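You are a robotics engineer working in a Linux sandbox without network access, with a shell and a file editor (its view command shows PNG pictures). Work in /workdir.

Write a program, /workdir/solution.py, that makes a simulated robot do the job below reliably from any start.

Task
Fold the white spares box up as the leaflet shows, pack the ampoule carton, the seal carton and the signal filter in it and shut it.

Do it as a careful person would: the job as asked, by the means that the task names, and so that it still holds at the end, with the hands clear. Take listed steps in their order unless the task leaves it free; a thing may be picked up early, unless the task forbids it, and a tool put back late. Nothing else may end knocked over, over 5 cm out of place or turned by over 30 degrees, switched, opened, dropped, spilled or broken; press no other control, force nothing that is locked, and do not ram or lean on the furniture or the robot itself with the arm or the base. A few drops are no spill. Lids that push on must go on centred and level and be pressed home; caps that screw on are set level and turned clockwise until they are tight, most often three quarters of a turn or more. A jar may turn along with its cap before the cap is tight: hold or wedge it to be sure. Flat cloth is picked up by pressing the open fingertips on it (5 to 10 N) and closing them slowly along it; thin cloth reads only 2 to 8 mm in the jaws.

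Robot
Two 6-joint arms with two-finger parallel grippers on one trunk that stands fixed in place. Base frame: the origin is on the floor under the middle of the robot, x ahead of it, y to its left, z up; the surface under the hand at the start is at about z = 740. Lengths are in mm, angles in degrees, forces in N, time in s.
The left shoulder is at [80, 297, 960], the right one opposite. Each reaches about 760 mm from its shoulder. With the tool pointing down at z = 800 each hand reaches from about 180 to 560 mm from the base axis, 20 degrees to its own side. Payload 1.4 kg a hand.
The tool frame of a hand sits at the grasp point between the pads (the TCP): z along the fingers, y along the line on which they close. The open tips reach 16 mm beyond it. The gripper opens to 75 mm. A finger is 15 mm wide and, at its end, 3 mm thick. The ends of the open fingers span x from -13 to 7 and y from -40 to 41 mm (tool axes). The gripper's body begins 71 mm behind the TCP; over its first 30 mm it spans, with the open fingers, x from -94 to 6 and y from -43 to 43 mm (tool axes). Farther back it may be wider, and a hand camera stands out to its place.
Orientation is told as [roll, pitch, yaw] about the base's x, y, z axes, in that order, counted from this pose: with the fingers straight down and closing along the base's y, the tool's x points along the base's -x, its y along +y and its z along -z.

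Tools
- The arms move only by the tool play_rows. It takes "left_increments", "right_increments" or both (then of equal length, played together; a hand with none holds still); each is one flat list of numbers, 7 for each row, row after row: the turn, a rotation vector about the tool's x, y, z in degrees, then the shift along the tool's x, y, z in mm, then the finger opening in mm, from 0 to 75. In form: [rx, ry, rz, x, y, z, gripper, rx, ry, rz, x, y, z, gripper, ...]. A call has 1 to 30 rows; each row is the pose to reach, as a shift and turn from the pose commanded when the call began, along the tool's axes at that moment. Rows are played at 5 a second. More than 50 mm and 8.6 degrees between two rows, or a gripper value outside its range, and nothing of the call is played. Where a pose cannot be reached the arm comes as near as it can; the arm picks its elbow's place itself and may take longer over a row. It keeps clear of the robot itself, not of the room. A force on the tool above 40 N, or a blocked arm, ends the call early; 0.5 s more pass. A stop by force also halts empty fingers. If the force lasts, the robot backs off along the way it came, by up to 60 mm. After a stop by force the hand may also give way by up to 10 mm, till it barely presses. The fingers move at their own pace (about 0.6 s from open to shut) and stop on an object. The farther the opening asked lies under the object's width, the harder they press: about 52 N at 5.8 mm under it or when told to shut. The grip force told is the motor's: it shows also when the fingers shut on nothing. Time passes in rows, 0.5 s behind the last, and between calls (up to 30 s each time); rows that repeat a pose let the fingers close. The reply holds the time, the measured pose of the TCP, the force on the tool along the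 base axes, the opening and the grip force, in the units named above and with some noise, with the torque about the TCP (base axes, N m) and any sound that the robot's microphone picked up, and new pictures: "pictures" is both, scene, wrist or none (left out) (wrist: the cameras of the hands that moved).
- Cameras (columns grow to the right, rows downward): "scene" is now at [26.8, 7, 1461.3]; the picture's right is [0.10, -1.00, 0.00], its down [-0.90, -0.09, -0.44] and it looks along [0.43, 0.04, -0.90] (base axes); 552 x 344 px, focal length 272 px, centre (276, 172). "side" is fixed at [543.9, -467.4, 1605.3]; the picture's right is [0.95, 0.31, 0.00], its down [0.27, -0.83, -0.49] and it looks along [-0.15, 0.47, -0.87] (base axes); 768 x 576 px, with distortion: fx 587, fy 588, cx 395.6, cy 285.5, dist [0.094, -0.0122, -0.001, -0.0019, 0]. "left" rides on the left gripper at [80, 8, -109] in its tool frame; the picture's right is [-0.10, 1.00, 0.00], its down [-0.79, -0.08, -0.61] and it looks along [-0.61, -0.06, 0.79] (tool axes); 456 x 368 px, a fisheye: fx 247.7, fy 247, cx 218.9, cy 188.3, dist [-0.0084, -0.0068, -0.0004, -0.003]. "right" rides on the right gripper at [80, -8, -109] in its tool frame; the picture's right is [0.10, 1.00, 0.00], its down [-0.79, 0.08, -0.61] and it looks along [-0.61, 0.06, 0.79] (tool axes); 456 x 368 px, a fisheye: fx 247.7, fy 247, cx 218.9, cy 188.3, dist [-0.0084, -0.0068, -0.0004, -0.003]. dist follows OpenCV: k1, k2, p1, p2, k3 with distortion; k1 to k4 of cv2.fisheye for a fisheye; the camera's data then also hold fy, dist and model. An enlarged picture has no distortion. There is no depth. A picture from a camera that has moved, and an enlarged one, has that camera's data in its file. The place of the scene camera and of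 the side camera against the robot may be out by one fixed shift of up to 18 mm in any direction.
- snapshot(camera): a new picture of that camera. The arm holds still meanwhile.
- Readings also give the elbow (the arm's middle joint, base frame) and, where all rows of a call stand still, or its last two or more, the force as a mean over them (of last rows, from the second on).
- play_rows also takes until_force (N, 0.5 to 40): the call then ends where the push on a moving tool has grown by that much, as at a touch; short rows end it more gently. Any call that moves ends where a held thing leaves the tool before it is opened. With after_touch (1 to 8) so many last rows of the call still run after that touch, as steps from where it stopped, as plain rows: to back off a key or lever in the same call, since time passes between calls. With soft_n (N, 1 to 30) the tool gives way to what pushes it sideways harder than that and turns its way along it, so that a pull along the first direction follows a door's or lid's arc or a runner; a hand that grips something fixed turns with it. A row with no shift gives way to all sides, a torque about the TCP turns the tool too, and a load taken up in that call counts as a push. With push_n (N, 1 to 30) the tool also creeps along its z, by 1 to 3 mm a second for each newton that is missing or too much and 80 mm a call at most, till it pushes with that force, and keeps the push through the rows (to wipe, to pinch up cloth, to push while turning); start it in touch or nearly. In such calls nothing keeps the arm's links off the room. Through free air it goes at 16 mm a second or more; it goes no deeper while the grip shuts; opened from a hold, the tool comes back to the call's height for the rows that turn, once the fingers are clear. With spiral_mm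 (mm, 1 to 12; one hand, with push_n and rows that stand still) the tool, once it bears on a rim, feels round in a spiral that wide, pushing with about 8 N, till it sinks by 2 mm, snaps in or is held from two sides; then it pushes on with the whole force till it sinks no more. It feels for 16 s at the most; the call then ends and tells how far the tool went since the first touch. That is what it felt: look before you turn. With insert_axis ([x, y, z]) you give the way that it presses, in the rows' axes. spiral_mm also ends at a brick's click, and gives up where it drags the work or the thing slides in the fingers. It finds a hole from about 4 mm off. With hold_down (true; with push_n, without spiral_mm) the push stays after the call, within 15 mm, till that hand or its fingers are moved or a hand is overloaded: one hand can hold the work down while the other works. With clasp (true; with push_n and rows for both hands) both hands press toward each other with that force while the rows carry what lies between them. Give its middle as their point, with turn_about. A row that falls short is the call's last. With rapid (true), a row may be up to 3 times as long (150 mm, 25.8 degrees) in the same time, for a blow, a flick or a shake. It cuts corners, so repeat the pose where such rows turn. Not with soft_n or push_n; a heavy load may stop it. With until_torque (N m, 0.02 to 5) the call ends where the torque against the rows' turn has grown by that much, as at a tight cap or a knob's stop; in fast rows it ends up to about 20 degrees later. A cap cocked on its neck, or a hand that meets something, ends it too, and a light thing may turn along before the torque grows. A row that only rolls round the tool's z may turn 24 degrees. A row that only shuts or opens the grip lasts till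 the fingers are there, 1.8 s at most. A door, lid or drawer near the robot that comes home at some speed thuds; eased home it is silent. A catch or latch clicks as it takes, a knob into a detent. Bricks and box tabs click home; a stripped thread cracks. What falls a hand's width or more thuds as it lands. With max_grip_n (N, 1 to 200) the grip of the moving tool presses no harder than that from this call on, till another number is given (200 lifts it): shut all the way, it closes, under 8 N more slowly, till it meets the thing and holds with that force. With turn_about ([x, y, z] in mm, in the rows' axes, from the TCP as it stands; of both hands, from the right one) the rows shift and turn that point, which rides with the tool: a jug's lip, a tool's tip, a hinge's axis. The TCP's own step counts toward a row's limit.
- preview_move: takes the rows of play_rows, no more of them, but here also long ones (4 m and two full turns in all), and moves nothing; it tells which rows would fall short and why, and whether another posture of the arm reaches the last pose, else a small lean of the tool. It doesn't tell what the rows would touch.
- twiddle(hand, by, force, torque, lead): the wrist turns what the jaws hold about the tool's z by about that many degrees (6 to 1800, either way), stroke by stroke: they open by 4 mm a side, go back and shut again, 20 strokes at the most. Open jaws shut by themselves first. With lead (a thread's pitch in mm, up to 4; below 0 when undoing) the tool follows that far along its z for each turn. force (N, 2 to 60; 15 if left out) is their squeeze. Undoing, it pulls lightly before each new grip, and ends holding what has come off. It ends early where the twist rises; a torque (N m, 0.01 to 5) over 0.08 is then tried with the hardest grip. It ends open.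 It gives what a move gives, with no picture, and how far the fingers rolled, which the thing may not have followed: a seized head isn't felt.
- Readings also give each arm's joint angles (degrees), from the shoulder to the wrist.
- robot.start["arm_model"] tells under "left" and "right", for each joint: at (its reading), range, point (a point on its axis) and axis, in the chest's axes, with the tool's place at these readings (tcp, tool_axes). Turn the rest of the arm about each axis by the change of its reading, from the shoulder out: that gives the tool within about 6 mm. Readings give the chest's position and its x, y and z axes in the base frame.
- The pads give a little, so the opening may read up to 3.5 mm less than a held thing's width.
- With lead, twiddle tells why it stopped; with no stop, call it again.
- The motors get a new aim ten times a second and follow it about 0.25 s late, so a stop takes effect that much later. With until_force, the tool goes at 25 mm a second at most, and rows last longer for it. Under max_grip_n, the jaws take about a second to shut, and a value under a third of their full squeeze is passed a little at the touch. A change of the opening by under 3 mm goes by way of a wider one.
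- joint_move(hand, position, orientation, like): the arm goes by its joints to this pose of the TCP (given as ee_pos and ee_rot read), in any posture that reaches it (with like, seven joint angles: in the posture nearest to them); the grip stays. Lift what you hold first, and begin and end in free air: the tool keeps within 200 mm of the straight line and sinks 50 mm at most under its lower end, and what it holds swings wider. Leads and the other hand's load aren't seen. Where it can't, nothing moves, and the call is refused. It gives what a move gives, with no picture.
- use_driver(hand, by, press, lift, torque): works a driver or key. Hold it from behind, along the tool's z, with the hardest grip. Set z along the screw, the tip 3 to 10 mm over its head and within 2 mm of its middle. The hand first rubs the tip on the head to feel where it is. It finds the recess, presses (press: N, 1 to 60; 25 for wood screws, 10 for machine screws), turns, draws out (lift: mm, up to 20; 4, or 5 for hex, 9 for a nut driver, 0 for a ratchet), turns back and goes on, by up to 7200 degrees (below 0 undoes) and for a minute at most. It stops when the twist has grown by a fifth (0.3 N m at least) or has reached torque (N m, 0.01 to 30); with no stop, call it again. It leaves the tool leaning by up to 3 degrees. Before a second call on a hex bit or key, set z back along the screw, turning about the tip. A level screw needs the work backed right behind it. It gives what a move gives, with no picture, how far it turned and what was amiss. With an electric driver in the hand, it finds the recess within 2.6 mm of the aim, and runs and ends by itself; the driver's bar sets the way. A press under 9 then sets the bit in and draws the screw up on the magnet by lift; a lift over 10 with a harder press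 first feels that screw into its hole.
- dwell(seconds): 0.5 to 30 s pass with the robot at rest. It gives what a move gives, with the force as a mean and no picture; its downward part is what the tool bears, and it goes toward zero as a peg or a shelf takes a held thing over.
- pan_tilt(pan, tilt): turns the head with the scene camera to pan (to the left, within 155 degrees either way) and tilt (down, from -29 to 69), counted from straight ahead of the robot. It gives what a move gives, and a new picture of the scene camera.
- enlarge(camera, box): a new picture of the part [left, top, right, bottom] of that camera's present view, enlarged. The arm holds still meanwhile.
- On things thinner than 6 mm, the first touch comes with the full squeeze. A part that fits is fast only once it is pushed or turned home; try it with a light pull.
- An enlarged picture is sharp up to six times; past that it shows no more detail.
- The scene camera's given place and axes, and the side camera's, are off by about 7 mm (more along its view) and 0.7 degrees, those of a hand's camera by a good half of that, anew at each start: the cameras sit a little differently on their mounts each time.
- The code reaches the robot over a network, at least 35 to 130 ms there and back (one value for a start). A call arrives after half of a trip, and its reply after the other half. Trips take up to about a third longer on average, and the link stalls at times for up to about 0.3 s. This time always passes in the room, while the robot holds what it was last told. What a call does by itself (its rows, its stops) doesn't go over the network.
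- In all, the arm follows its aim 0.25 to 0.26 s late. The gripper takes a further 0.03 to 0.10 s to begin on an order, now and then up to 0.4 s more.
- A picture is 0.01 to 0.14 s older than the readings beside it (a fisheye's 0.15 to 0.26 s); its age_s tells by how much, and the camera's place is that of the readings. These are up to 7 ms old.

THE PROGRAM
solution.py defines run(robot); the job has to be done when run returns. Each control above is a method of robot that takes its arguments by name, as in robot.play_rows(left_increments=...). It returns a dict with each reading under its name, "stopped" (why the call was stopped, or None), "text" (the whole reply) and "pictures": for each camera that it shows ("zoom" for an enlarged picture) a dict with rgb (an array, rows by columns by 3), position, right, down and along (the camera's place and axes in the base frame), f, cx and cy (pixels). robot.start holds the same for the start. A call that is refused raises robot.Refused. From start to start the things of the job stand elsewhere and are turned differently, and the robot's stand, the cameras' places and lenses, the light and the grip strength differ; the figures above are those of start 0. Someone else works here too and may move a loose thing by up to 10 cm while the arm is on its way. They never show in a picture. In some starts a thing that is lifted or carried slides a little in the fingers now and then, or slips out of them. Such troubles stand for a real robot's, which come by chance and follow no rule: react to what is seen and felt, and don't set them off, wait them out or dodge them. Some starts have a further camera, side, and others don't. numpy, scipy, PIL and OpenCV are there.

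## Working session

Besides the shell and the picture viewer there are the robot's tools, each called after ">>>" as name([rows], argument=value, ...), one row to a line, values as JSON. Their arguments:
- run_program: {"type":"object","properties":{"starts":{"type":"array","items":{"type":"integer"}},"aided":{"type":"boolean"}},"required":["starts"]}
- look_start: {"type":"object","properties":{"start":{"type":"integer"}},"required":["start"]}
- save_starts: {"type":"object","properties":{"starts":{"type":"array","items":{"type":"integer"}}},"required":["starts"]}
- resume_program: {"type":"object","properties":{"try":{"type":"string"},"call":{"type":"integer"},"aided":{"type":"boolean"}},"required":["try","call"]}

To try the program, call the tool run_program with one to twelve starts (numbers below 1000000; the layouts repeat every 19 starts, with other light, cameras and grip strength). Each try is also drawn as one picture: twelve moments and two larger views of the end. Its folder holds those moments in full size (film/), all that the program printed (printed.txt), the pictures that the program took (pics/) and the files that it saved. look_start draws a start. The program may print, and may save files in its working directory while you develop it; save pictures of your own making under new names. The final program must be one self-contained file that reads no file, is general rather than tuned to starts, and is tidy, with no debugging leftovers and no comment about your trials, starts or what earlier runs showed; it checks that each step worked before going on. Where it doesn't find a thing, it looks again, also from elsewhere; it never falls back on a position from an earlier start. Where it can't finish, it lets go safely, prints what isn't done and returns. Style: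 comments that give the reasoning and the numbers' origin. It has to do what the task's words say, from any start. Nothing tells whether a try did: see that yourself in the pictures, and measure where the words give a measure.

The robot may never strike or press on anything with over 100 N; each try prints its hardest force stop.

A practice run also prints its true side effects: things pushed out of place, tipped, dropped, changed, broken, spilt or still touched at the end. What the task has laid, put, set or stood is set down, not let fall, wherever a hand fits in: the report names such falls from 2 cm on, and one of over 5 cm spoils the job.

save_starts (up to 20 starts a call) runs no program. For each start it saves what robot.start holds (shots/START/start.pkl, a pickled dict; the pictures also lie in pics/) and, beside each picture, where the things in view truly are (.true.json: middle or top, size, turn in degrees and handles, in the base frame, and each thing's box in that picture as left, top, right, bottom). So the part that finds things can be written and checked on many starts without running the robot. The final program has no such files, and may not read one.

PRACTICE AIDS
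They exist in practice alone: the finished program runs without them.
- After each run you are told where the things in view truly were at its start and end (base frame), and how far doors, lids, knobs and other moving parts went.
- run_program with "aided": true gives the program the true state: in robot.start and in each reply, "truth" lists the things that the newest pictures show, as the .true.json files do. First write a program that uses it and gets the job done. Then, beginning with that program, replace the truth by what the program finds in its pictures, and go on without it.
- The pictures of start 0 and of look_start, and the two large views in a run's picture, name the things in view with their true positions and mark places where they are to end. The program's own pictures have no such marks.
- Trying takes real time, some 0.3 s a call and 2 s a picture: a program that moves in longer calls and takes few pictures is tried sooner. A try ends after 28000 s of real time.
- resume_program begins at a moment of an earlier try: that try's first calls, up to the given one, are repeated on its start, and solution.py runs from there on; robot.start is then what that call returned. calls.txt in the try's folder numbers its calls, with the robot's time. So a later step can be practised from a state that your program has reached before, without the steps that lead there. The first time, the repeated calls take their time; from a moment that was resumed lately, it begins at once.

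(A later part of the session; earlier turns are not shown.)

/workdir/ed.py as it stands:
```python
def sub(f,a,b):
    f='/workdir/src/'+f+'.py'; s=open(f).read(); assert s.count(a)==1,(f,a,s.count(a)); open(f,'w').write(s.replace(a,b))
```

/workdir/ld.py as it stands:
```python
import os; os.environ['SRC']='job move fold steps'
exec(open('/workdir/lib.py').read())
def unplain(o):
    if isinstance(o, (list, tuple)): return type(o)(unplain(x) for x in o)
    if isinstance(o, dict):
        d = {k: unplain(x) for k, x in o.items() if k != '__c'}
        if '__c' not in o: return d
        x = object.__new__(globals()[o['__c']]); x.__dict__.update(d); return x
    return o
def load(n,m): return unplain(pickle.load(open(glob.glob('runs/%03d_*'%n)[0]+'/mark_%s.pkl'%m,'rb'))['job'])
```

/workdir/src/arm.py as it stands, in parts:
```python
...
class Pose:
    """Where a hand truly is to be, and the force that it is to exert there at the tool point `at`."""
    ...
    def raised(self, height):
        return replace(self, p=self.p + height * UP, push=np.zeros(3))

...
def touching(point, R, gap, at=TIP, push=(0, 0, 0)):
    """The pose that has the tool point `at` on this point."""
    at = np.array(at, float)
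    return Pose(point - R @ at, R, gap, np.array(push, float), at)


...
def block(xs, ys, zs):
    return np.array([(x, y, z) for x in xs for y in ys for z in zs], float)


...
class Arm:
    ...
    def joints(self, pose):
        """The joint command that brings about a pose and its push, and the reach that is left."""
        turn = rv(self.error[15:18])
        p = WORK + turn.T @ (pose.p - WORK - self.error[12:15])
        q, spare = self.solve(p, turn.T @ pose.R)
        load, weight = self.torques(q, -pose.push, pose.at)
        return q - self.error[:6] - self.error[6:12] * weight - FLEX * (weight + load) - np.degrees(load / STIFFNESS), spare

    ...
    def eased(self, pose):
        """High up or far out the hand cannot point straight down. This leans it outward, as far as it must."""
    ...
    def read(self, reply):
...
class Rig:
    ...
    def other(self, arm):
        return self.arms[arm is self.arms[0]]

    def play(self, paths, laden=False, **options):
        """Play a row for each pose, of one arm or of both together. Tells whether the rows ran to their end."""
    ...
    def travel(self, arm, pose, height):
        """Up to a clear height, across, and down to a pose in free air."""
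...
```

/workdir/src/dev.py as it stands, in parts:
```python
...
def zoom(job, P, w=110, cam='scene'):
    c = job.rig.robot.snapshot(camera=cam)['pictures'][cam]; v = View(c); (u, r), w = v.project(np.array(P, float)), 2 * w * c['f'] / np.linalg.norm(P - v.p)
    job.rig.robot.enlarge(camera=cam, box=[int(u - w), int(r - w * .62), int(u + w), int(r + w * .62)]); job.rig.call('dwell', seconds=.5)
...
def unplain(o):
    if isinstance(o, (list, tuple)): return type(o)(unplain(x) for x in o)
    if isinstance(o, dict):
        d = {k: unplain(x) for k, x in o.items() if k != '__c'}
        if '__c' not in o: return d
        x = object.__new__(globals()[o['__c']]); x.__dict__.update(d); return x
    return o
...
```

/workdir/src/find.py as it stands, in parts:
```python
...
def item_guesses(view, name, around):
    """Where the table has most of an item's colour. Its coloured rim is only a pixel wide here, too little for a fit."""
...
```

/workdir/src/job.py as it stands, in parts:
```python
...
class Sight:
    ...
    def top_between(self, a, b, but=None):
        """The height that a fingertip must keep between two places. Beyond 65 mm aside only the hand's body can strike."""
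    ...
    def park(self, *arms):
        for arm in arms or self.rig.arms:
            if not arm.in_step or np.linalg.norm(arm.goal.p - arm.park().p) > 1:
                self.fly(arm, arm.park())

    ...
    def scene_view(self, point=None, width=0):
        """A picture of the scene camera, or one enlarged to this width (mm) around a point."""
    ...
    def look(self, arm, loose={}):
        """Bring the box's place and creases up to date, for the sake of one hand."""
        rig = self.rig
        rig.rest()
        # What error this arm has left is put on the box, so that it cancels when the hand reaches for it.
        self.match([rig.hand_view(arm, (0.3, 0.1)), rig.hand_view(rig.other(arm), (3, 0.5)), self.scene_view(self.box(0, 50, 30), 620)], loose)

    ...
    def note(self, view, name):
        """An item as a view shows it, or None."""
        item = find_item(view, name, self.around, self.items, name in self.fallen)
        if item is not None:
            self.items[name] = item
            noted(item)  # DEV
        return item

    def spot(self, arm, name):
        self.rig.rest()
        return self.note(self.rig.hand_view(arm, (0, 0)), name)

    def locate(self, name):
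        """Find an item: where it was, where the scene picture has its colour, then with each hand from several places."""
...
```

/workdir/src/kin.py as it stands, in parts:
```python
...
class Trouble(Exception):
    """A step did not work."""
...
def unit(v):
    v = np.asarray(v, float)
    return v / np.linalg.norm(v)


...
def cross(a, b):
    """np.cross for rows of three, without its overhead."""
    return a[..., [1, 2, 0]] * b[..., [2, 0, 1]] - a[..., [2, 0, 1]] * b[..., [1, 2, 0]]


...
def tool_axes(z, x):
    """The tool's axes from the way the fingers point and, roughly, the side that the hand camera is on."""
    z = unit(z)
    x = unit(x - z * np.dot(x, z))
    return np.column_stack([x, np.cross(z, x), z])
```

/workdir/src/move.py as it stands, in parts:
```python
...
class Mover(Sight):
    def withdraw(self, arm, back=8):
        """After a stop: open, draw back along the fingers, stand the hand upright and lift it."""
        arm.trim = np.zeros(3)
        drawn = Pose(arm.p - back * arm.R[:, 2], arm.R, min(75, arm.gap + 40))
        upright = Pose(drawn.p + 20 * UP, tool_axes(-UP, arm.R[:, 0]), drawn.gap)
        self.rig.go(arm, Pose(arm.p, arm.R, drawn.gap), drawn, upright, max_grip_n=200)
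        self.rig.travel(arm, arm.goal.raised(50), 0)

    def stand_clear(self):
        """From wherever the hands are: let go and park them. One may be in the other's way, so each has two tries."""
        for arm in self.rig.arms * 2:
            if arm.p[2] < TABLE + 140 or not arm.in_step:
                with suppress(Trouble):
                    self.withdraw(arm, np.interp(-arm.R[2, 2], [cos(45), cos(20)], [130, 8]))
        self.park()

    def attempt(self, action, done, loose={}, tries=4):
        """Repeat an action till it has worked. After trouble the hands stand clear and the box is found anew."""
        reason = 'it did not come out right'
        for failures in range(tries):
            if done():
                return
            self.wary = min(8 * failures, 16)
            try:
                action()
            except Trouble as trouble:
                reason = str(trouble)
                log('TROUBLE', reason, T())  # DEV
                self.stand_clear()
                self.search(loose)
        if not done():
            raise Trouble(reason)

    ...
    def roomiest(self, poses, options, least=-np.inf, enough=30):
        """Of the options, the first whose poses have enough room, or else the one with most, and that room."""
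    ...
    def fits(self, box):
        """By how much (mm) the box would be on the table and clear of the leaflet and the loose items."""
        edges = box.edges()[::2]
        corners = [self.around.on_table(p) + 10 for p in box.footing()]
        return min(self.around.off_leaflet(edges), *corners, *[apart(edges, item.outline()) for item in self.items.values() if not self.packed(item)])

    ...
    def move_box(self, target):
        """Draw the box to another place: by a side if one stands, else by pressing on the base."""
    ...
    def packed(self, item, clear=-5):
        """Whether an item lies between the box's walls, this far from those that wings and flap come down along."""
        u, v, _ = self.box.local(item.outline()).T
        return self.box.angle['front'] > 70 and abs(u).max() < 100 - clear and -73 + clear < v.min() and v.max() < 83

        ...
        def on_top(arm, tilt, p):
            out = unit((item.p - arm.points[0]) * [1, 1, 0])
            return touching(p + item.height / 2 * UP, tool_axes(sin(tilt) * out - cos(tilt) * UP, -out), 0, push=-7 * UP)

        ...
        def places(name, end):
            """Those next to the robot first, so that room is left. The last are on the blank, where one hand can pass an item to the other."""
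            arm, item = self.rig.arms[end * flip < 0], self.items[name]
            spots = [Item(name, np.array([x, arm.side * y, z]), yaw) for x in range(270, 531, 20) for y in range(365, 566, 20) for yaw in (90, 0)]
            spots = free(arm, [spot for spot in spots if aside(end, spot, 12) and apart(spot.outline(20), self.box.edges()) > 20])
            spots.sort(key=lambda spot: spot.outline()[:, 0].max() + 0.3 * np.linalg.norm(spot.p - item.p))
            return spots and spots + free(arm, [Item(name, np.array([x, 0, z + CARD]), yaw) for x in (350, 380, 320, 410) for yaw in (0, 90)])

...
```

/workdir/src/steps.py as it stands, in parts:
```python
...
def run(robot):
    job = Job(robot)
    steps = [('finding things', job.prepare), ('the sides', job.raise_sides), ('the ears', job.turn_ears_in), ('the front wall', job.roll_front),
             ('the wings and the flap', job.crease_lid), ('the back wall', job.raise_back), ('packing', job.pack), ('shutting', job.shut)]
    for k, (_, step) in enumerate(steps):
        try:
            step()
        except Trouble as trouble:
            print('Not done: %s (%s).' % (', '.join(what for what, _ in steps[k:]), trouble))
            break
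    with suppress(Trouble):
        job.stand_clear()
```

```bash
cd /workdir && ./lv 64/71 'MARK pack' 60 | grep -v "item\|grip\|down " | head -24; tail -3 runs/064_start76/log.txt | cut -c1-200; grep "item signal" runs/064_start76/log.txt | tail -3; ls runs/064_start76/film; python3 - <<'EOF'
import cv2,numpy as np,glob
ims=[]
for s in (58,63,66,67,70,71,74,76,79):
    f=sorted(glob.glob('/workdir/runs/064_start%d/pics/*zoom.png'%s),key=lambda f:int(f.split('/')[-1].split('_')[0]))[-1]
    im=cv2.resize(cv2.imread(f),(400,264),interpolation=cv2.INTER_AREA); cv2.putText(im,str(s),(3,14),0,0.5,(0,0,255),1); ims.append(im)
cv2.imwrite('/workdir/pics/a.png',np.vstack([np.hstack(ims[i:i+3]) for i in (0,3,6)]))
EOF
```

```text
MARK pack 686 1210.8
MARK shut 733 1310.0
arrange () fine True fits 38 target [365. -70.] 0.0 score 15
move_box right ['side+', -20, -1] room 30
 look59 284/346 61/166 464/545 [326. 0.2 -0.1] y-0.0 fw=92 bw=41 lid=9 fl=63 be-=94 be+=94 TRUE be+=94 fw=90 bw=44 lid=5 fl=63 | 322 2 741 y0 t0
 look60 313/359 75/158 558/646 [362.9 -64.1 -0.4] y-0.5 fw=91 bw=41 lid=9 fl=61 be-=94 be+=94 TRUE be-=94 be+=94 fw=90 bw=44 lid=5 | 359 -60 741 y0 t0
arrange () fine False fits -122 target [455. -70.] -7.499999999999999 score -29
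move_box left ['side-', 20, 1] room 27
 look61 184/255 152/171 4/9 [362.6 -66. 0.1] y-0.5 fw=91 bw=40 lid=9 fl=61 be-=94 be+=94 TRUE be-=94 be+=94 fw=90 bw=44 lid=5 | 359 -60 741 y0 t0
 look62 187/266 186/219 79/90 [450. -71.1 -0.2] y-6.6 fw=91 bw=40 lid=9 fl=61 be-=93 be+=94 TRUE be-=94 be+=94 fw=90 bw=43 lid=5 | 444 -65 741 y-7 t0
arrange () fine False fits -49 target [ 455. -130.] -7.499999999999999 score -44
move_box right ['side-', 20, -1] room 30
 look63 185/230 95/198 251/293 [448.8 -68.8 -0.6] y-6.3 fw=91 bw=41 lid=10 fl=62 be-=93 be+=94 TRUE be-=94 be+=94 fw=90 bw=43 lid=5 | 444 -65 741 y-7 t0
 look64 209/286 98/221 314/359 [ 456.1 -125.3 -0.4] y-7.0 fw=92 bw=40 lid=9 fl=62 be-=93 be+=94 TRUE be-=94 be+=94 fw=90 bw=43 lid=5 | 451 -120 741 y-7 t0
arrange () fine False fits -36 target [ 455. -130.] -7.499999999999999 score -44
 look65 119/302 31/104 592/681 [ 457.8 -120.6 0.6] y-7.1 fw=92 bw=40 lid=9 fl=65 be-=94 be+=93 TRUE be-=94 be+=94 fw=90 bw=43 lid=5 | 451 -120 741 y-7 t0
 > play_rows the left forearm leant on something, up to 10 N
 > play_rows stopped in row 17 (left hand): the arm was blocked; the commanded pose is now the measured one
TROUBLE the left hand was stopped on its way fw=90 lid=5 fl=63 | 451 -120 741 y-7 t0
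 resync left [-3.4 0.1 0.3]
 resync right [ 0.9 -0.9 1.5]
 look66 601/681 [ 456.6 -125. -0.4] y-7.0 fw=92 bw=39 lid=10 fl=63 be-=93 be+=94 TRUE fw=90 | 451 -120 741 y-7 t0
arrange () fine False fits -36 target [455. -85.] -7.499999999999999 score -42
move_box right ['side-', 20, -1] room 30
  look66 135/188 152/212 297/350 [372.9  69.3   0.1] y-178.8 fw=87 top=83 iw=99 bw=94 lid=88 fl=62? s-=93 fe-=90 be-=90 w-=96 s+=90 fe+=94 be+=91 w+=89   TRUE s-=90 s+=90 fe-=90 fe+=90 fw=90 top=80 iw
MARK end 842 1452.0
END t1478 fe-=90 fe+=90 fw=90 top=80 iw=99 fl=87 | 367 74 741 y-179 t0
  item signal filter [333.2 407.8] 62.0 t1338 ('TRUE', [331.0, 407.0, 750.0], -118.0, 0)
  item signal filter [316.2  81.8] 93.0 t1362 ('TRUE', [313.0, 82.0, 753.0], 91.0, 0)
  item signal filter [316.2  81.8] 93.0 t1362 ('TRUE', [313.0, 82.0, 753.0], 91.0, 0)
00_0s.png
01_42s.png
02_90s.png
03_134s.png
04_200s.png
05_328s.png
06_540s.png
07_675s.png
08_842s.png
09_1041s.png
10_1288s.png
11_1494s.png
```

View /workdir/pics/a.png

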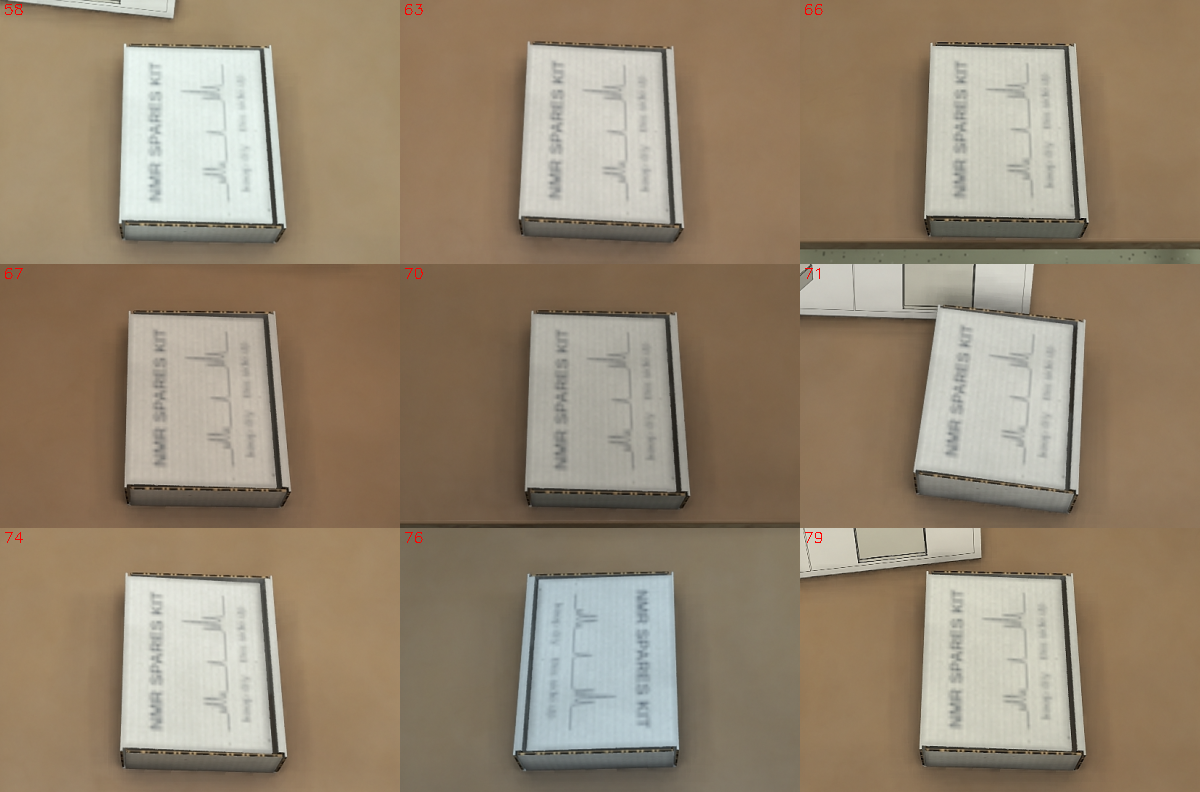

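```bash
cd /workdir && python3 - <<'EOF'
from ed import sub
# arrange: never fail for want of comfort, and stop asking for a turn that cannot be made
sub('move','''        for _ in range(4):
            option, room = self.roomiest(partial(poses, self.box), options)
            fine = room > self.wary and self.fits(self.box) > -5
            # Only a box with a side to hold it by can be turned.
            turnable, flip = any(self.box.angle[side] > 70 for side in SIDES), self.box.flip
''','''        slides = 0
        for _ in range(5):
            option, room = self.roomiest(partial(poses, self.box), options)
            fine = room > self.wary and self.fits(self.box) > -5
            # Only a box with a side to hold it by can be turned, and only if a hand has room at that side.
            turnable, flip = any(self.box.angle[side] > 70 for side in SIDES) and slides < 2, self.box.flip
''')
sub('move','''            self.move_box(target)
        raise Trouble('the box could not be brought within reach')
''','''            slides += not self.move_box(target)
        option, room = self.roomiest(partial(poses, self.box), options)
        if room < -10:
            raise Trouble('the box could not be brought within reach')
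        return option
''')
sub('move','''by a side if one stands, else by pressing on the base."""''','''by a side if one stands, else by pressing on the base. Tells whether by a side."""''')
sub('move','''        self.box = target
        self.look(arm)
''','''        self.box = target
        self.look(arm)
        return len(how) > 1
''')
sub('move','''for item in self.items.values() if not self.packed(item)])''','''for item in self.items.values()])''')
sub('steps','''partial(self.packed, clear=13))
''','''partial(self.packed, clear=13))
        self.items = {}     # from now on they go where the box goes
''')
# stand_clear never gives up half way
sub('move','''                    self.withdraw(arm, np.interp(-arm.R[2, 2], [cos(45), cos(20)], [130, 8]))
        self.park()
''','''                    self.withdraw(arm, np.interp(-arm.R[2, 2], [cos(45), cos(20)], [130, 8]))
        self.park(*self.rig.arms * 2, anyhow=True)
''')
sub('job','''    def park(self, *arms):
        for arm in arms or self.rig.arms:
            if not arm.in_step or np.linalg.norm(arm.goal.p - arm.park().p) > 1:
                self.fly(arm, arm.park())
''','''    def park(self, *arms, anyhow=False):
        for arm in arms or self.rig.arms:
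            if not arm.in_step or np.linalg.norm(arm.goal.p - arm.park().p) > 1:
                with suppress(*[Trouble] * anyhow):
                    self.fly(arm, arm.park())
''')
sub('arm','''    def travel(self, arm, pose, height):
        """Up to a clear height, across, and down to a pose in free air."""''','''    def travel(self, arm, pose, height, again=True):
        """Up to a clear height, across, and down to a pose in free air."""''')
sub('arm','''        if not self.play({arm: rows}):
            raise Trouble('the %s hand was stopped on its way' % arm.name)

    def cover''','''        if not self.play({arm: rows}):
            if not again or np.linalg.norm(arm.p - pose.p) > 30:
                raise Trouble('the %s hand was stopped on its way' % arm.name)
            self.travel(arm, pose, 0, again=False)      # it is all but there

    def cover''')
# draw_near
sub('move','''        def on_top(arm, tilt, p):
            out = unit((item.p - arm.points[0]) * [1, 1, 0])
            return touching(p + item.height / 2 * UP, tool_axes(sin(tilt) * out - cos(tilt) * UP, -out), 0, push=-7 * UP)

        (arm, tilt), room = self.roomiest(lambda arm, tilt: [(arm, on_top(arm, tilt, item.p).raised(up)) for up in (0, 40)],
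                                          [(arm, tilt) for tilt in (*range(10, 50, 5), 0, -10, -20) for arm in self.rig.arms], enough=10)
        log('draw_near', item.name, arm.name, tilt, 'room %.0f' % room)  # DEV
        self.park(self.rig.other(arm))
        self.fly(arm, on_top(arm, tilt, item.p).but(gap=75).raised(40))
        item = self.spot(arm, item.name) or item
''','''        def on_top(arm, tilt, p):
            out = unit((item.p - arm.points[0]) * [1, 1, 0])
            camera = -out if tilt <= 45 else arm.side * np.cross(UP, out)       # under a flatter hand it would meet the table
            return touching(p + item.height / 2 * UP, tool_axes(sin(tilt) * out - cos(tilt) * UP, camera), 0, push=-7 * UP)

        (arm, tilt), room = self.roomiest(lambda arm, tilt: [(arm, on_top(arm, tilt, item.p).raised(up)) for up in (0, 40)],
                                          [(arm, tilt) for tilt in (*range(10, 66, 5), 0, -10, -20) for arm in self.rig.arms], enough=20)
        log('draw_near', item.name, arm.name, tilt, 'room %.0f' % room)  # DEV
        if room < -20:
            raise Trouble('the %s is out of reach' % item.name)
        self.park(self.rig.other(arm))
        self.fly(arm, on_top(arm, tilt, item.p).but(gap=75).raised(40))
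        before, item = item, self.spot(arm, item.name) or self.locate(item.name)
        if np.linalg.norm(item.p - before.p) > 20:      # it has been moved, and the way to reach it has to be chosen anew
            return
''')
sub('job','''        """Find an item: where it was, where the scene picture has its colour, then with each hand from several places."""
        def by_scene(places):
            return any(self.note(self.scene_view(p, 260), name) for p in places)

        def by_hand(arm, places):
            for x, y in places:
                p = np.array([x, arm.side * y, TABLE + 190.0])
                self.fly(arm, arm.eased(Pose(p, DOWN, 75).raised(max(0, self.top_between(p, p) + 50 - p[2]))))
                if self.spot(arm, name):
                    return True
            self.park(arm)

        self.park()
        known, corner = [self.items.pop(name).p] if name in self.items else [], [(250, 520)]        # which a parked hand hides
        if not (by_scene(known) or any(by_hand(arm, corner) for arm in self.rig.arms for p in known if arm.side * p[1] > 400)
                or by_scene(item_guesses(self.scene_view(), name, self.around))
                or any(by_hand(arm, places) for places in (corner, [(230, 430), (350, 360), (230, 230), (350, 180), (230, 40)]) for arm in self.rig.arms)):
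            raise Trouble('the %s was not found' % name)
''','''        """Find an item: where it was, where the scene picture has its colour, then with each hand from several places."""
        def by_scene(places):
            return any(self.note(self.scene_view(p, 260), name) for p in places)

        def by_hand(arm, places):
            for x, y in places:
                p = np.array([x, arm.side * y, TABLE + 160.0])
                with suppress(Trouble):
                    self.fly(arm, arm.eased(Pose(p, DOWN, 75).raised(max(0, self.top_between(p, p) + 50 - p[2]))))
                    if self.spot(arm, name):
                        return True
            self.park(arm, anyhow=True)

        self.park(anyhow=True)
        known, corner = [self.items.pop(name).p] if name in self.items else [], [(250, 520)]        # which a parked hand hides
        if not (by_scene(known) or any(by_hand(self.rig.arms[int(y < 0)], [(np.clip(x - 40, 230, 380), abs(y))]) for x, y, _ in known)
                or by_scene(item_guesses(self.scene_view(), name, self.around))
                or any(by_hand(arm, places) for places in (corner, [(230, 430), (350, 360), (230, 230), (350, 180), (230, 40)]) for arm in self.rig.arms)):
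            raise Trouble('the %s was not found' % name)
        return self.items[name]
''')
EOF
./mk QUIET=1; cat > t11.py <<'EOF'
import sys; __name__='x'; exec(open('rg.py').read())
j=unplain(pickle.load(open('runs/064_start67/mark_raise_sides.pkl','rb'))['job'])
for arm in j.rig.arms:
  for x,y in (640,404),(700,380),(740,366),(720,150):
    p=np.array([x,arm.side*y,750.]); out=unit((p-arm.points[0])*[1,1,0]); r=[]
    for tilt in range(20,66,5):
        cam=-out if tilt<=45 else arm.side*np.cross(UP,out)
        pose=touching(p+10*UP,tool_axes(sin(tilt)*out-cos(tilt)*UP,cam),0,push=-7*UP)
        q,sp=arm.joints(pose); r.append('%d:%.0f/%.0f'%(tilt,j.room(arm,pose),sp))
    print(arm.name,x,y,*r, q.round(), 'low', (pose.p+np.r_[block((6,-94),(-46,46),(-71,-100)),LENS]@pose.R.T)[:,2].min()-740)
EOF
python3 t11.py
```

```text
left 640 404 20:-19/-9 25:4/14 30:26/36 35:48/58 40:46/78 45:44/98 50:38/142 55:36/153 60:34/162 65:32/167 [ -6.  62. 110. -46.  94. -86.] low 15.077630567755023
left 700 380 20:-73/-63 25:-51/-41 30:-29/-19 35:-7/3 40:13/23 45:33/43 50:38/87 55:36/99 60:34/108 65:32/114 [ -3.  69.  93. -35.  94. -86.] low 15.077630567755023
left 740 366 20:-111/-101 25:-89/-79 30:-67/-57 35:-45/-35 40:-25/-15 45:-5/5 50:38/49 55:36/61 60:34/70 65:32/77 [ -2.  75.  79. -26.  94. -86.] low 15.077630567755023
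left 720 150 20:-102/-92 25:-79/-69 30:-57/-47 35:-36/-26 40:-31/-5 45:-29/14 50:-40/58 55:-39/70 60:-38/80 65:-35/86 [ 17.  73.  82. -28.  94. -86.] low 15.077630567755023
right 640 404 20:-25/-15 25:-2/8 30:20/30 35:39/52 40:39/72 45:38/92 50:15/133 55:22/145 60:29/153 65:32/159 [ -2.  64. 107. -43.  98. -87.] low 15.077630567755023
right 700 380 20:-81/-71 25:-58/-48 30:-36/-26 35:-15/-5 40:6/16 45:13/36 50:-16/77 55:-16/89 60:-17/98 65:-16/104 [  0.  71.  89. -31.  97. -88.] low 15.077630567755023
right 740 366 20:-119/-109 25:-97/-87 30:-75/-65 35:-53/-43 40:-32/-22 45:-13/-3 50:-34/39 55:-34/51 60:-34/60 65:-34/67 [  1.  77.  74. -22.  96. -88.] low 15.077630567755023
right 720 150 20:-116/-106 25:-111/-84 30:-109/-62 35:-107/-40 40:-106/-20 45:-103/-0 50:-101/42 55:-101/54 60:-100/64 65:-100/70 [ 20.  76.  76. -23.  96. -88.] low 15.077630567755023
```

```bash
cd /workdir && python3 - <<'EOF'
from ed import sub
import re
m=open('src/move.py').read()
a=m.index('    def withdraw('); b=m.index('    def attempt(')
blk=m[a:b].replace("        self.park(*self.rig.arms * 2, anyhow=True)\n","        for arm in self.rig.arms * 2:\n            with suppress(Trouble):\n                self.park(arm)\n")
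open('src/move.py','w').write(m[:a]+m[b:])
sub('job','''    def park(self, *arms, anyhow=False):
        for arm in arms or self.rig.arms:
            if not arm.in_step or np.linalg.norm(arm.goal.p - arm.park().p) > 1:
                with suppress(*[Trouble] * anyhow):
                    self.fly(arm, arm.park())

''','''    def park(self, *arms):
        for arm in arms or self.rig.arms:
            if not arm.in_step or np.linalg.norm(arm.goal.p - arm.park().p) > 1:
                self.fly(arm, arm.park())

'''+blk)
sub('job','TABLE + 160.0','TABLE + 190.0')
sub('job','''            self.park(arm, anyhow=True)

        self.park(anyhow=True)
''','''            self.stand_clear()

        self.stand_clear()
''')
sub('steps','''    with suppress(Trouble):
        job.stand_clear()
''','''    job.stand_clear()
''')
EOF
./mk QUIET=1; cat mk; cat src/kin.py src/box.py src/see.py
```

```text
#!/usr/bin/env python3
# usage: mk [file.py...] [RUNNUMBER[/START]:mark[:stage]] [LAST=stage] [QUIET=1] [KEEP=1]
import sys,glob,base64,pickle,os
os.chdir('/workdir')
fs=[a for a in sys.argv[1:] if a.endswith('.py')]; res=[]; opt=dict(LAST='',QUIET='',KEEP='')
for a in sys.argv[1:]:
    if '=' in a: k,v=a.split('='); opt[k]=v
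    elif ':' in a:
        n,m,*stg=a.split(':'); n,_,st=n.partition('/'); d=glob.glob('runs/%03d_start%s'%(int(n),st or '*'))[0]; b=open(d+'/mark_%s.pkl'%m,'rb').read()
        res.append((stg[0] if stg else m,base64.b64encode(b).decode())); print('try',d,'call',pickle.loads(b)['n'])
src=''.join(open(f).read() for f in ['src/%s.py'%n for n in open('src/ORDER').read().split()]+fs)+'RESUME = %r\n'%res+''.join('%s = %r\n'%kv for kv in opt.items())
compile(src,'solution.py','exec'); open('solution.py','w').write(src)
"""Fold the white spares box, pack it and shut it."""
import re
from contextlib import suppress
from dataclasses import dataclass, field, replace
from functools import partial
from itertools import product

import cv2
import numpy as np
from scipy.linalg import block_diag
from scipy.optimize import least_squares
from scipy.spatial.transform import Rotation as Rot

UP = np.array([0.0, 0.0, 1.0])
DOWN = np.diag([-1.0, 1.0, -1.0])        # the tool's axes with the fingers down and no yaw


class Trouble(Exception):
    """A step did not work."""


def rv(v):
    """The rotation matrix of a rotation vector in degrees."""
    return Rot.from_rotvec(np.array(v, float), degrees=True).as_matrix()


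def to_rv(R):
    return Rot.from_matrix(R).as_rotvec(degrees=True)


def unit(v):
    v = np.asarray(v, float)
    return v / np.linalg.norm(v)


def sin(degrees):
    return np.sin(np.radians(degrees))


def cos(degrees):
    return np.cos(np.radians(degrees))


def cross(a, b):
    """np.cross for rows of three, without its overhead."""
    return a[..., [1, 2, 0]] * b[..., [2, 0, 1]] - a[..., [2, 0, 1]] * b[..., [1, 2, 0]]


def apart(a, b):
    """How far two sets of points lie apart, seen from above; below 0 where their hulls overlap."""
    ways = np.arange(0, 360, 5)
    normals = np.array([cos(ways), sin(ways)])
    return ((b[:, :2] @ normals).min(0) - (a[:, :2] @ normals).max(0)).max()


def tool_axes(z, x):
    """The tool's axes from the way the fingers point and, roughly, the side that the hand camera is on."""
    z = unit(z)
    x = unit(x - z * np.dot(x, z))
    return np.column_stack([x, np.cross(z, x), z])


# ---------------------------------------------------------------- the box
# The blank in its own frame: u across, v from the front wall to the lid, w up from the card's middle plane.
# The outline was measured on rectified pictures of the flat blank.
TABLE, CARD = 740.0, 3.0


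def both_halves(half):
    return half + [(-u, v) for u, v in half[::-1]]


def mirrored(points, su):
    return [(su * u, v) for u, v in points]


# name: (parent, a point of the crease, the way from the crease into the panel, outline)
PANELS = {
    'base': (None, (0, 0), (0, 1), both_halves([(101.5, -81.5), (101.5, -78), (101.5, 78), (101.5, 81.5)])),
    'front': ('base', (0, -81.5), (0, -1), both_halves([(101.5, -81.5), (103, -87), (103, -129.5), (99.5, -129.5)])),
    'top': ('front', (0, -129.5), (0, -1), both_halves([(99.5, -129.5), (99.5, -136.5)])),
    'inner': ('top', (0, -136.5), (0, -1), both_halves([(99.5, -136.5), (96, -180.2), (72.5, -180.2), (71, -183.2),
                                                         (39, -183.2), (37.5, -180.2)])),
    'back': ('base', (0, 81.5), (0, 1), both_halves([(101.5, 81.5), (101.5, 129.5), (97.2, 129.5)])),
    'lid': ('back', (0, 129.5), (0, 1), both_halves([(97.2, 129.5), (97.2, 135.3), (97.2, 275.6), (97.2, 282.7), (92, 282.7)])),
    'flap': ('lid', (0, 282.7), (0, 1), both_halves([(92, 282.7), (80, 322.3)])),
}
for su, tag in ((-1, '-'), (1, '+')):
    PANELS['side' + tag] = ('base', (su * 101.5, 0), (su, 0), mirrored(
        [(101.5, -78), (104.5, -78), (148, -78), (149.5, -78), (149.5, 78), (148, 78), (104.5, 78), (101.5, 78)], su))
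    PANELS['front ear' + tag] = ('side' + tag, (su * 126, -78), (0, -1), mirrored(
        [(104.5, -78), (104.5, -136.4), (137.5, -136.4), (148, -116), (148, -78)], su))
    PANELS['back ear' + tag] = ('side' + tag, (su * 126, 78), (0, 1), mirrored(
        [(104.5, 78), (104.5, 132.7), (137.5, 132.7), (148, 113), (148, 78)], su))
    PANELS['wing' + tag] = ('lid', (su * 97.2, 205), (su, 0), mirrored(
        [(97.2, 135.3), (104.5, 136.7), (113, 142.2), (121, 150.7), (129, 162.9), (137.2, 179), (137.2, 260), (97.2, 275.6)], su))
SLOTS = [mirrored([(36.2, -76.7), (73.8, -76.7), (73.8, -71.9), (36.2, -71.9)], su) for su in (-1, 1)]
NAMES = list(PANELS)


def inside(outline, uv):
    """Which of the points lie within the outline (crossing number)."""
    a = np.array(outline, float)
    b = np.roll(a, -1, 0)
    u, v = uv[:, :1], uv[:, 1:2]
    with np.errstate(divide='ignore', invalid='ignore'):
        crossing = ((a[:, 1] > v) != (b[:, 1] > v)) & (u < a[:, 0] + (v - a[:, 1]) * (b[:, 0] - a[:, 0]) / (b[:, 1] - a[:, 1]))
    return crossing.sum(1) % 2 == 1


def edge_samples(step=4.0):
    """Points along all edges: panel, place, outward normal, and the panel beyond it (-1 at a cut edge)."""
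    rows = []
    for i, (parent, _, _, outline) in enumerate(PANELS.values()):
        for loop, sign in [(outline, 1)] + [(slot, -1) for slot in SLOTS if parent is None]:
            a = np.array(loop, float)
            b = np.roll(a, -1, 0)
            sign *= np.sign(np.sum(a[:, 0] * b[:, 1] - a[:, 1] * b[:, 0]))
            for p, q in zip(a, b):
                n = int(np.linalg.norm(q - p) / step)
                if n == 0:
                    continue
                out = sign * unit([q[1] - p[1], p[0] - q[0]])
                beyond = [j for j, other in enumerate(PANELS.values())
                          if j != i and inside(other[3], ((p + q) / 2 + 0.2 * out)[None])[0]]
                if not beyond or NAMES[beyond[0]] == parent:        # a crease is listed once, with its child panel
                    rows += [(i, *(p + (q - p) * (k + 0.5) / n), 0, *out, 0, beyond[0] if beyond else -1) for k in range(n)]
    rows = np.array(rows)
    return rows[:, 0].astype(int), rows[:, 1:4], rows[:, 4:7], rows[:, 7].astype(int)


EDGE_PANEL, EDGE_POINT, EDGE_OUT, EDGE_BEYOND = edge_samples()
# CARRIES[i, j]: panel i moves when crease j is folded.
CARRIES = np.eye(len(NAMES), dtype=bool)
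for i, name in enumerate(NAMES[1:], 1):
    CARRIES[i] |= CARRIES[NAMES.index(PANELS[name][0])]


def moving_with(names):
    """Which panels move when one of these creases is folded."""
    return CARRIES[:, [NAMES.index(name) for name in names]].any(1)


class Box:
    """Where the box is and how far each crease is folded. Called with (u, v, height), it gives that point."""

    def __init__(self, x, y, yaw, angles=None):
        self.o = np.array([x, y, TABLE], float)
        self.R = rv([0, 0, yaw])
        self.angle = dict(angles or dict.fromkeys(NAMES, 0.0))

    def __call__(self, u, v, h):
        return self.o + self.R @ np.array([u, v, h], float)

    @property
    def yaw(self):
        return np.degrees(np.arctan2(self.R[1, 0], self.R[0, 0]))

    @property
    def flip(self):
        """1 where u points away from the robot and the lid is on its left, -1 the other way round."""
        return 1 if self.R[0, 0] > 0 else -1

    def moved(self, dx, dy, turn):
        return Box(self.o[0] + dx, self.o[1] + dy, self.yaw + turn, self.angle)

    def local(self, p):
        return (p - self.o) @ self.R

    def copy(self, **angles):
        other = Box(0, 0, 0, {**self.angle, **angles})
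        other.o, other.R = self.o.copy(), self.R.copy()
        return other

    def frames(self):
        """For each panel the turn and shift that take the flat blank to the room, and its crease's point and axis."""
        out = []
        for name, (parent, at, way, _) in PANELS.items():
            at, axis = np.array([*at, 0.0]), np.array([way[1], -way[0], 0.0])
            R, t = (self.R, self(0, 0, CARD / 2)) if parent is None else out[NAMES.index(parent)][:2]
            fold = rv(axis * self.angle[name])
            out.append((R @ fold, t + R @ (at - fold @ at), t + R @ at, R @ axis))
        return [np.array(column) for column in zip(*out)]

    def footing(self):
        """The corners of the part that hands press on, and that needs the table under it."""
        return np.array([self(u, v, 0) for u in (-100, 100) for v in (-130, 200)])

    def distance(self, other):
        """How far the box would have to move to lie like another."""
        return np.linalg.norm(self.footing() - other.footing(), axis=1).max()

    def edges(self):
        """Points along all edges and creases."""
        R, t, _, _ = self.frames()
        return np.einsum('nij,nj->ni', R[EDGE_PANEL], EDGE_POINT) + t[EDGE_PANEL]

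    def point(self, name, u, v, w=0.0):
        R, t, _, _ = self.frames()
        return R[NAMES.index(name)] @ [u, v, w] + t[NAMES.index(name)]


# ---------------------------------------------------------------- cameras and the fit of the box to a picture
class View:
    """A picture with its camera. The pose may be replaced by a better one."""

    def __init__(self, picture, doubt=(0, 0)):
        self.doubt = doubt                                                # how far the pose may be out: mm, degrees
        self.rgb = np.asarray(picture['rgb'])
        self.p = np.array(picture['position'], float)
        self.R = Rot.from_matrix(np.column_stack([picture[k] for k in ('right', 'down', 'along')])).as_matrix()
        self.f = np.array([picture['f'], picture.get('fy', picture['f'])], float)
        self.c = np.array([picture['cx'], picture['cy']]) - 0.5          # to indices of pixel centres
        self.fisheye = picture['dist'] if picture.get('model') == 'fisheye' else None
        # White card against brown table and brown flutes shows best in blue; the logarithm takes the light's level out.
        blue = self.rgb[..., 2].astype(np.float32)
        self.level = np.log(blue + 0.1 * np.percentile(blue, 90) + 1).astype(np.float32)
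        self.hidden = np.zeros(blue.shape, np.uint8)
        if self.fisheye is not None:                                      # the lens is black beyond 56 degrees
            rows, columns = np.indices(blue.shape)
            self.hidden[np.hypot(columns - self.c[0], rows - self.c[1]) > 0.96 * self.f[0]] = 1

    def project(self, P):
        d = (P - self.p) @ self.R
        if self.fisheye is None:
            return self.c + self.f * d[..., :2] / np.maximum(d[..., 2:], 1e-3)
        r = np.linalg.norm(d[..., :2], axis=-1, keepdims=True) + 1e-9
        t = np.minimum(np.arctan2(r, d[..., 2:]), 1.3)
        return self.c + self.f * d[..., :2] / r * t * (1 + sum(k * t ** (2 * i + 2) for i, k in enumerate(self.fisheye)))

    def ray(self, pixel):
        xy = (np.asarray(pixel, float) - self.c) / self.f
        if self.fisheye is not None:
            r = t = np.linalg.norm(xy, axis=-1, keepdims=True) + 1e-9
            for _ in range(6):
                t = r / (1 + sum(k * t ** (2 * i + 2) for i, k in enumerate(self.fisheye)))
            xy = xy / r * np.tan(np.minimum(t, 1.4))
        d = np.concatenate([xy, np.ones_like(xy[..., :1])], -1) @ self.R.T
        return d / np.linalg.norm(d, axis=-1, keepdims=True)

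    def on_level(self, pixel, z):
        d = self.ray(pixel)
        return self.p + d * (z - self.p[2]) / np.minimum(d[..., 2:], -1e-3)

    def shows(self, pixel, margin=3):
        h, w = self.hidden.shape
        x, y = np.round(pixel).astype(int).T
        within = (x >= margin) & (x < w - margin) & (y >= margin) & (y < h - margin)
        return within & (self.hidden[y.clip(0, h - 1), x.clip(0, w - 1)] == 0)

    def hide(self, points, margin=0):
        """Mark what the convex hull of these points covers."""
        points = points[(points - self.p) @ self.R[:, 2] > 5]
        if len(points) > 2:
            hull = cv2.convexHull(self.project(points).clip(-3000, 3000).astype(np.int32))
            cv2.fillConvexPoly(self.hidden, hull, 1)
            cv2.polylines(self.hidden, [hull], True, 1, 2 * margin + 1)


def sample(image, pixel):
    pixel = np.asarray(pixel, np.float32)
    flat = pixel.reshape(pixel.shape[0], -1, 2)
    return cv2.remap(image, flat[..., 0], flat[..., 1], cv2.INTER_LINEAR,
                     borderMode=cv2.BORDER_REPLICATE).reshape(pixel.shape[:-1] + image.shape[2:])


def first_panel(frames, eye, P):
    """How far along each line from the eye through P the first panel lies (1 is at P; inf if there is none)."""
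    nearest = np.full(len(P), np.inf)
    for R, t, (parent, _, _, outline) in zip(frames[0], frames[1], PANELS.values()):
        e, d = (eye - t) @ R, (P - eye) @ R
        with np.errstate(divide='ignore', invalid='ignore'):
            for w in (-CARD / 2, CARD / 2):
                s = (w - e[2]) / d[:, 2]
                uv = e[:2] + s[:, None] * d[:, :2]
                hit = (s > 0) & (s < nearest) & (uv >= np.min(outline, 0)).all(1) & (uv <= np.max(outline, 0)).all(1)
                if hit.any():
                    hit[hit] = inside(outline, uv[hit])
                    for slot in SLOTS if parent is None else []:
                        hit[hit] = ~inside(slot, uv[hit])
                    nearest[hit] = s[hit]
    return nearest


def visible_edges(view, box, only=None):
    """Where the picture should step from white to darker: panel, point, direction of the edge and way to the dark."""
    frames = box.frames()
    pick = np.ones(len(EDGE_PANEL), bool) if only is None else only[EDGE_PANEL]
    panel, beyond = EDGE_PANEL[pick], EDGE_BEYOND[pick]
    R = frames[0][panel]
    P = np.einsum('nij,nj->ni', R, EDGE_POINT[pick]) + frames[1][panel]
    out, normal = np.einsum('nij,nj->ni', R, EDGE_OUT[pick]), R[:, :, 2]
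    along = np.cross(normal, out)
    to_eye = view.p - P
    distance = np.linalg.norm(to_eye, axis=1)
    across = np.cross(along, to_eye)
    across /= np.linalg.norm(across, axis=1, keepdims=True)
    across *= np.sign(np.sum(across * out, 1) + 1e-9)[:, None]
    face = normal * np.sign(np.sum(normal * to_eye, 1))[:, None] * CARD / 2
    cut = beyond < 0
    # The brown cut face counts once it is most of a pixel wide.
    flutes = cut & (np.sum(out * to_eye, 1) / distance * CARD * view.f[0] / distance > 0.8)
    # A crease is an outline where both its panels lie to one side of the line of sight.
    into_parent = np.einsum('nij,nj->ni', frames[0][beyond], EDGE_OUT[pick])
    rim = ~cut & (np.sum(into_parent * across, 1) < -0.1)
    near = np.where(cut[:, None], P + face, P + across * CARD / 2)
    seen = first_panel(frames, view.p, near + 0.3 * across) > 1 - 4 / distance
    clear = np.isinf(first_panel(frames, view.p, near + 1.2 * across))
    use = seen & (flutes | (clear & (cut | rim)))
    # The far border of a cut face shows too where white card lies behind it.
    far = P - face
    behind = first_panel(frames, view.p, far + 1.2 * across)
    use_far = seen & flutes & (behind > 1) & np.isfinite(behind)
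    panel, P = np.r_[panel[use], panel[use_far]], np.r_[near[use], far[use_far]]
    along, dark = np.r_[along[use], along[use_far]], np.r_[across[use], -across[use_far]]
    pixel = view.project(P)
    tangent = view.project(P + 0.1 * along) - pixel
    n = np.column_stack([-tangent[:, 1], tangent[:, 0]]) / (np.linalg.norm(tangent, axis=1, keepdims=True) + 1e-12)
    n *= np.sign(np.sum((view.project(P + 0.1 * dark) - pixel) * n, 1))[:, None]
    ok = view.shows(pixel) & ((P - view.p) @ view.R[:, 2] > 20)
    return panel[ok], P[ok], pixel[ok], n[ok], frames


def steps(view, pixel, n, reach):
    """The fall in brightness along each normal, every half pixel from -reach to reach, averaged over 5 pixels of edge."""
    s = np.arange(-reach - 1, reach + 1.1, 0.5)
    line = pixel[:, None] + s[:, None] * n[:, None]
    tangent = np.column_stack([-n[:, 1], n[:, 0]])[:, None]
    level = sum(sample(view.level, line + k * tangent) for k in (-2, 0, 2)) / 3
    return s[2:-2], level[:, :-4] - level[:, 4:]


STEP = 0.13      # least fall of the log brightness, over 2 pixels, that counts as an edge; grain gives about 0.03


def support(view, box, only=None, reach=1.5):
    """How many of the edge points that should show do show, and how many should."""
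    _, _, pixel, n, _ = visible_edges(view, box, only)
    if len(pixel) == 0:
        return 0.0, 0
    return float(np.clip(steps(view, pixel, n, reach)[1].max(1) / STEP - 0.5, 0, 1).sum()), len(pixel)


def edge_rows(view, box, reach):
    """For each edge point found: how far (pixels) the picture's edge lies from it, and how that changes with the
    camera's pose, the box's pose and the creases."""
    panel, P, pixel, n, frames = visible_edges(view, box)
    if len(P) == 0:
        return np.zeros(0), np.zeros((0, 6)), np.zeros((0, 6 + len(NAMES)))
    s, fall = steps(view, pixel, n, reach)
    peak = (fall[:, 1:-1] >= fall[:, :-2]) & (fall[:, 1:-1] > fall[:, 2:]) & (fall[:, 1:-1] > STEP)
    k = np.argmax(peak * np.minimum(fall[:, 1:-1], 0.5) * np.exp(-0.5 * (s[1:-1] / reach) ** 2), 1) + 1
    a, b, c = (fall[np.arange(len(k)), k + j] for j in (-1, 0, 1))
    offset = np.where(peak.any(1), s[k] + 0.25 * (a - c) / np.minimum(a - 2 * b + c, -1e-6), 0)
    found = peak.any(1) & view.shows(pixel + offset[:, None] * n)
    slope = np.column_stack([np.sum((view.project(P + 0.1 * e) - pixel) * n, 1) / 0.1 for e in np.eye(3)])
    folding = np.einsum('nji,ji->nj', np.cross(P[:, None] - frames[2], slope[:, None]), frames[3]) * CARRIES[panel]
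    return (offset[found], -np.c_[slope, np.radians(np.cross(P - view.p, slope))][found],
            np.c_[slope, np.radians(np.cross(P - box.o, slope)), np.radians(folding)][found])


def fit(views, box, place=(0, 0), tilt=(0, 0), folds={}, reaches=(6, 4, 3, 2, 2)):
    """Move the cameras, the box and its creases till the model's edges lie on the pictures'.

    The arguments tell how far each may be out (mm, degrees); 0 holds it. Views and box are changed in place.
    Returns the information matrix of the first camera's pose, and the standard error of each crease.
    """
    sigma = np.r_[np.repeat([view.doubt for view in views], 3), place[0], place[0], tilt[0], tilt[1], tilt[1], place[1],
                  [folds.get(name, 0) for name in NAMES]]
    free = sigma > 0
    prior = np.diag(sigma[free] ** -2.0)
    moved = np.zeros(len(sigma))
    for reach in reaches:
        offset, of_camera, of_box = zip(*(edge_rows(view, box, reach) for view in views))
        offset, J = np.concatenate(offset), np.c_[block_diag(*of_camera), np.concatenate(of_box)]
        step = np.zeros(len(sigma))
        for scale in (reach, reach / 2, max(reach / 4, 0.5), max(reach / 6, 0.5)):
            # Neighbouring points share their errors, so each counts as one good to only a pixel and a half.
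            weight = 1 / (1 + ((offset - J @ step) / scale) ** 2) ** 2 / 1.5 ** 2
            H = J.T @ (J * weight[:, None])
            step[free] = np.linalg.solve(H[np.ix_(free, free)] + prior, (J.T @ (weight * offset))[free] - prior @ moved[free])
        moved += step
        *cameras, whole, turns = np.split(step, 6 * np.arange(1, len(views) + 2))
        for view, change in zip(views, cameras):
            view.p, view.R = view.p + change[:3], rv(change[3:]) @ view.R
        box.o, box.R = box.o + whole[:3], rv(whole[3:]) @ box.R
        for name, turn in zip(NAMES, turns):
            box.angle[name] += turn
    error = np.zeros(len(sigma))
    error[free] = np.sqrt(np.diag(np.linalg.inv(H[np.ix_(free, free)] + prior)))
    return H[:6, :6], dict(zip(NAMES, error[-len(NAMES):]))


WAYS = np.column_stack([cos(np.arange(16) * 22.5), sin(np.arange(16) * 22.5)])


def evidence(view, reach):
    """For each of 16 ways to the dark, and each pixel: 1 on a clear edge across that way, a half at reach pixels from it."""
    def shifted(image, by):
        return cv2.warpAffine(image, np.c_[np.eye(2), -by], image.shape[::-1], borderMode=cv2.BORDER_REPLICATE)

    levels = [sum(shifted(view.level, k * n[::-1] * [-1, 1]) for k in (-2, 0, 2)) / 3 for n in WAYS]
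    falls = np.array([shifted(level, -n) - shifted(level, n) for level, n in zip(levels, WAYS)])
    edges = np.clip(falls / STEP - 0.5, 0, 1) * (falls / np.maximum(falls.max(0), 1e-6)) ** 4 * (view.hidden == 0)
    edges[:, [0, -1]] = edges[:, :, [0, -1]] = 0
    offsets = np.linspace(-1.3, 1.3, 2 * int(min(reach, 5) * 1.3) + 3)
    maps = np.array([np.max([(1 - s * s / 2) * shifted(edge, np.round(s * reach * n)) for s in offsets], 0) for edge, n in zip(edges, WAYS)])
    maps[:, [0, -1]] = maps[:, :, [0, -1]] = 0
    return maps


def agreement(maps, pixel, n):
    """For each set of edge points, how many of them lie near an edge of the picture that runs their way."""
    x, y = np.moveaxis((pixel + 0.5).clip(0, np.subtract(maps.shape[:0:-1], 1)).astype(int), -1, 0)
    return maps[(n @ WAYS.T).argmax(1), y, x].sum(1)


def grid(*spans):
    """All combinations of steps from -limit to limit, for each (limit, step)."""
    return np.stack(np.meshgrid(*[step * np.arange(-round(limit / step), round(limit / step) + 1) for limit, step in spans]), -1).reshape(-1, len(spans))


def aim(view, box, spread):
    """Turn the camera, by up to spread degrees, to where the most edges agree: the start for fit."""
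    _, P, _, n, _ = visible_edges(view, box)
    turns = view.R @ Rot.from_rotvec(grid((spread, 0.8), (spread, 0.8), (spread, 2)), degrees=True).as_matrix()
    view.R = turns[agreement(evidence(view, 3), view.project(view.p + (P[::2] - view.p) @ turns @ view.R.T), n[::2]).argmax()]


def likeliest(views, box, loose, distance, turn):
    """The box, moved and turned on the table and folded at its loose creases so that the most edges agree: the start for fit.

    `loose` tells the range of each crease whose angle is not known, and the step if it is not 3 degrees.
    """
    step = max(2.5, distance / 20)
    moves = grid((distance, step), (distance, step), (turn, max(1.25, turn / 8)))
    maps = [evidence(view, max(2, (0.8 * step + 0.7 * view.doubt[0]) * view.f[0] / np.linalg.norm(view.p - box.o))) for view in views]

    def scores(trial, panels, moves):
        total, turns = np.zeros(len(moves)), Rot.from_rotvec(moves[:, 2:] * UP, degrees=True).as_matrix().transpose(0, 2, 1)
        for view, edges in zip(views, maps):
            _, P, _, n, _ = visible_edges(view, trial, panels)
            stride = 1 + len(P) * len(moves) // 1000000       # that many take half a second
            if len(P):      # an edge that should show and does not counts against the trial
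                moved = box.o + (P[::stride] - box.o) @ turns + moves[:, None] * [1, 1, 0]
                total += stride * agreement(edges, view.project(moved), n[::stride]) - 0.45 * len(P)
        return total

    total = scores(box, ~moving_with(loose), moves) - 8 * np.linalg.norm(moves / [distance, distance, turn], axis=1)
    # A panel that stands can look like a flat one of a box that lies elsewhere, so each angle is tried at many places.
    best = np.argsort(-total)[:40 if 'back' in loose else 250]
    moves, total, choices, found = moves[best], total[best], [], box.copy()
    # One crease after the other, but a wall together with what hangs on it: the wall alone shows too few edges.
    walls = [names for names in (['back', 'lid'], ['front', 'top', 'inner']) if set(names) <= set(loose)]
    groups = walls + [[name] for name in loose if name not in sum(walls, [])]
    spans = {name: np.arange(low, high + 1.0, *step or [3]) for name, (low, high, *step) in loose.items()}
    for k, names in enumerate(groups):
        angles = [dict(zip(names, values)) for values in product(*[spans[name] for name in names])]
        panels = moving_with(names) & ~moving_with(sum(groups[k + 1:], []))
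        # Where the pictures tell nothing, a crease stays as it was.
        table = np.array([scores(found.copy(**trial), panels, moves) - 0.04 * sum(abs(trial[name] - box.angle[name]) for name in names)
                          for trial in angles])
        total += table.max(0)
        choices.append([angles[k] for k in table.argmax(0)])
        found.angle.update(choices[-1][total.argmax()])
    found = box.moved(*moves[total.argmax()])
    for choice in choices:
        found.angle.update(choice[total.argmax()])
    return found
```

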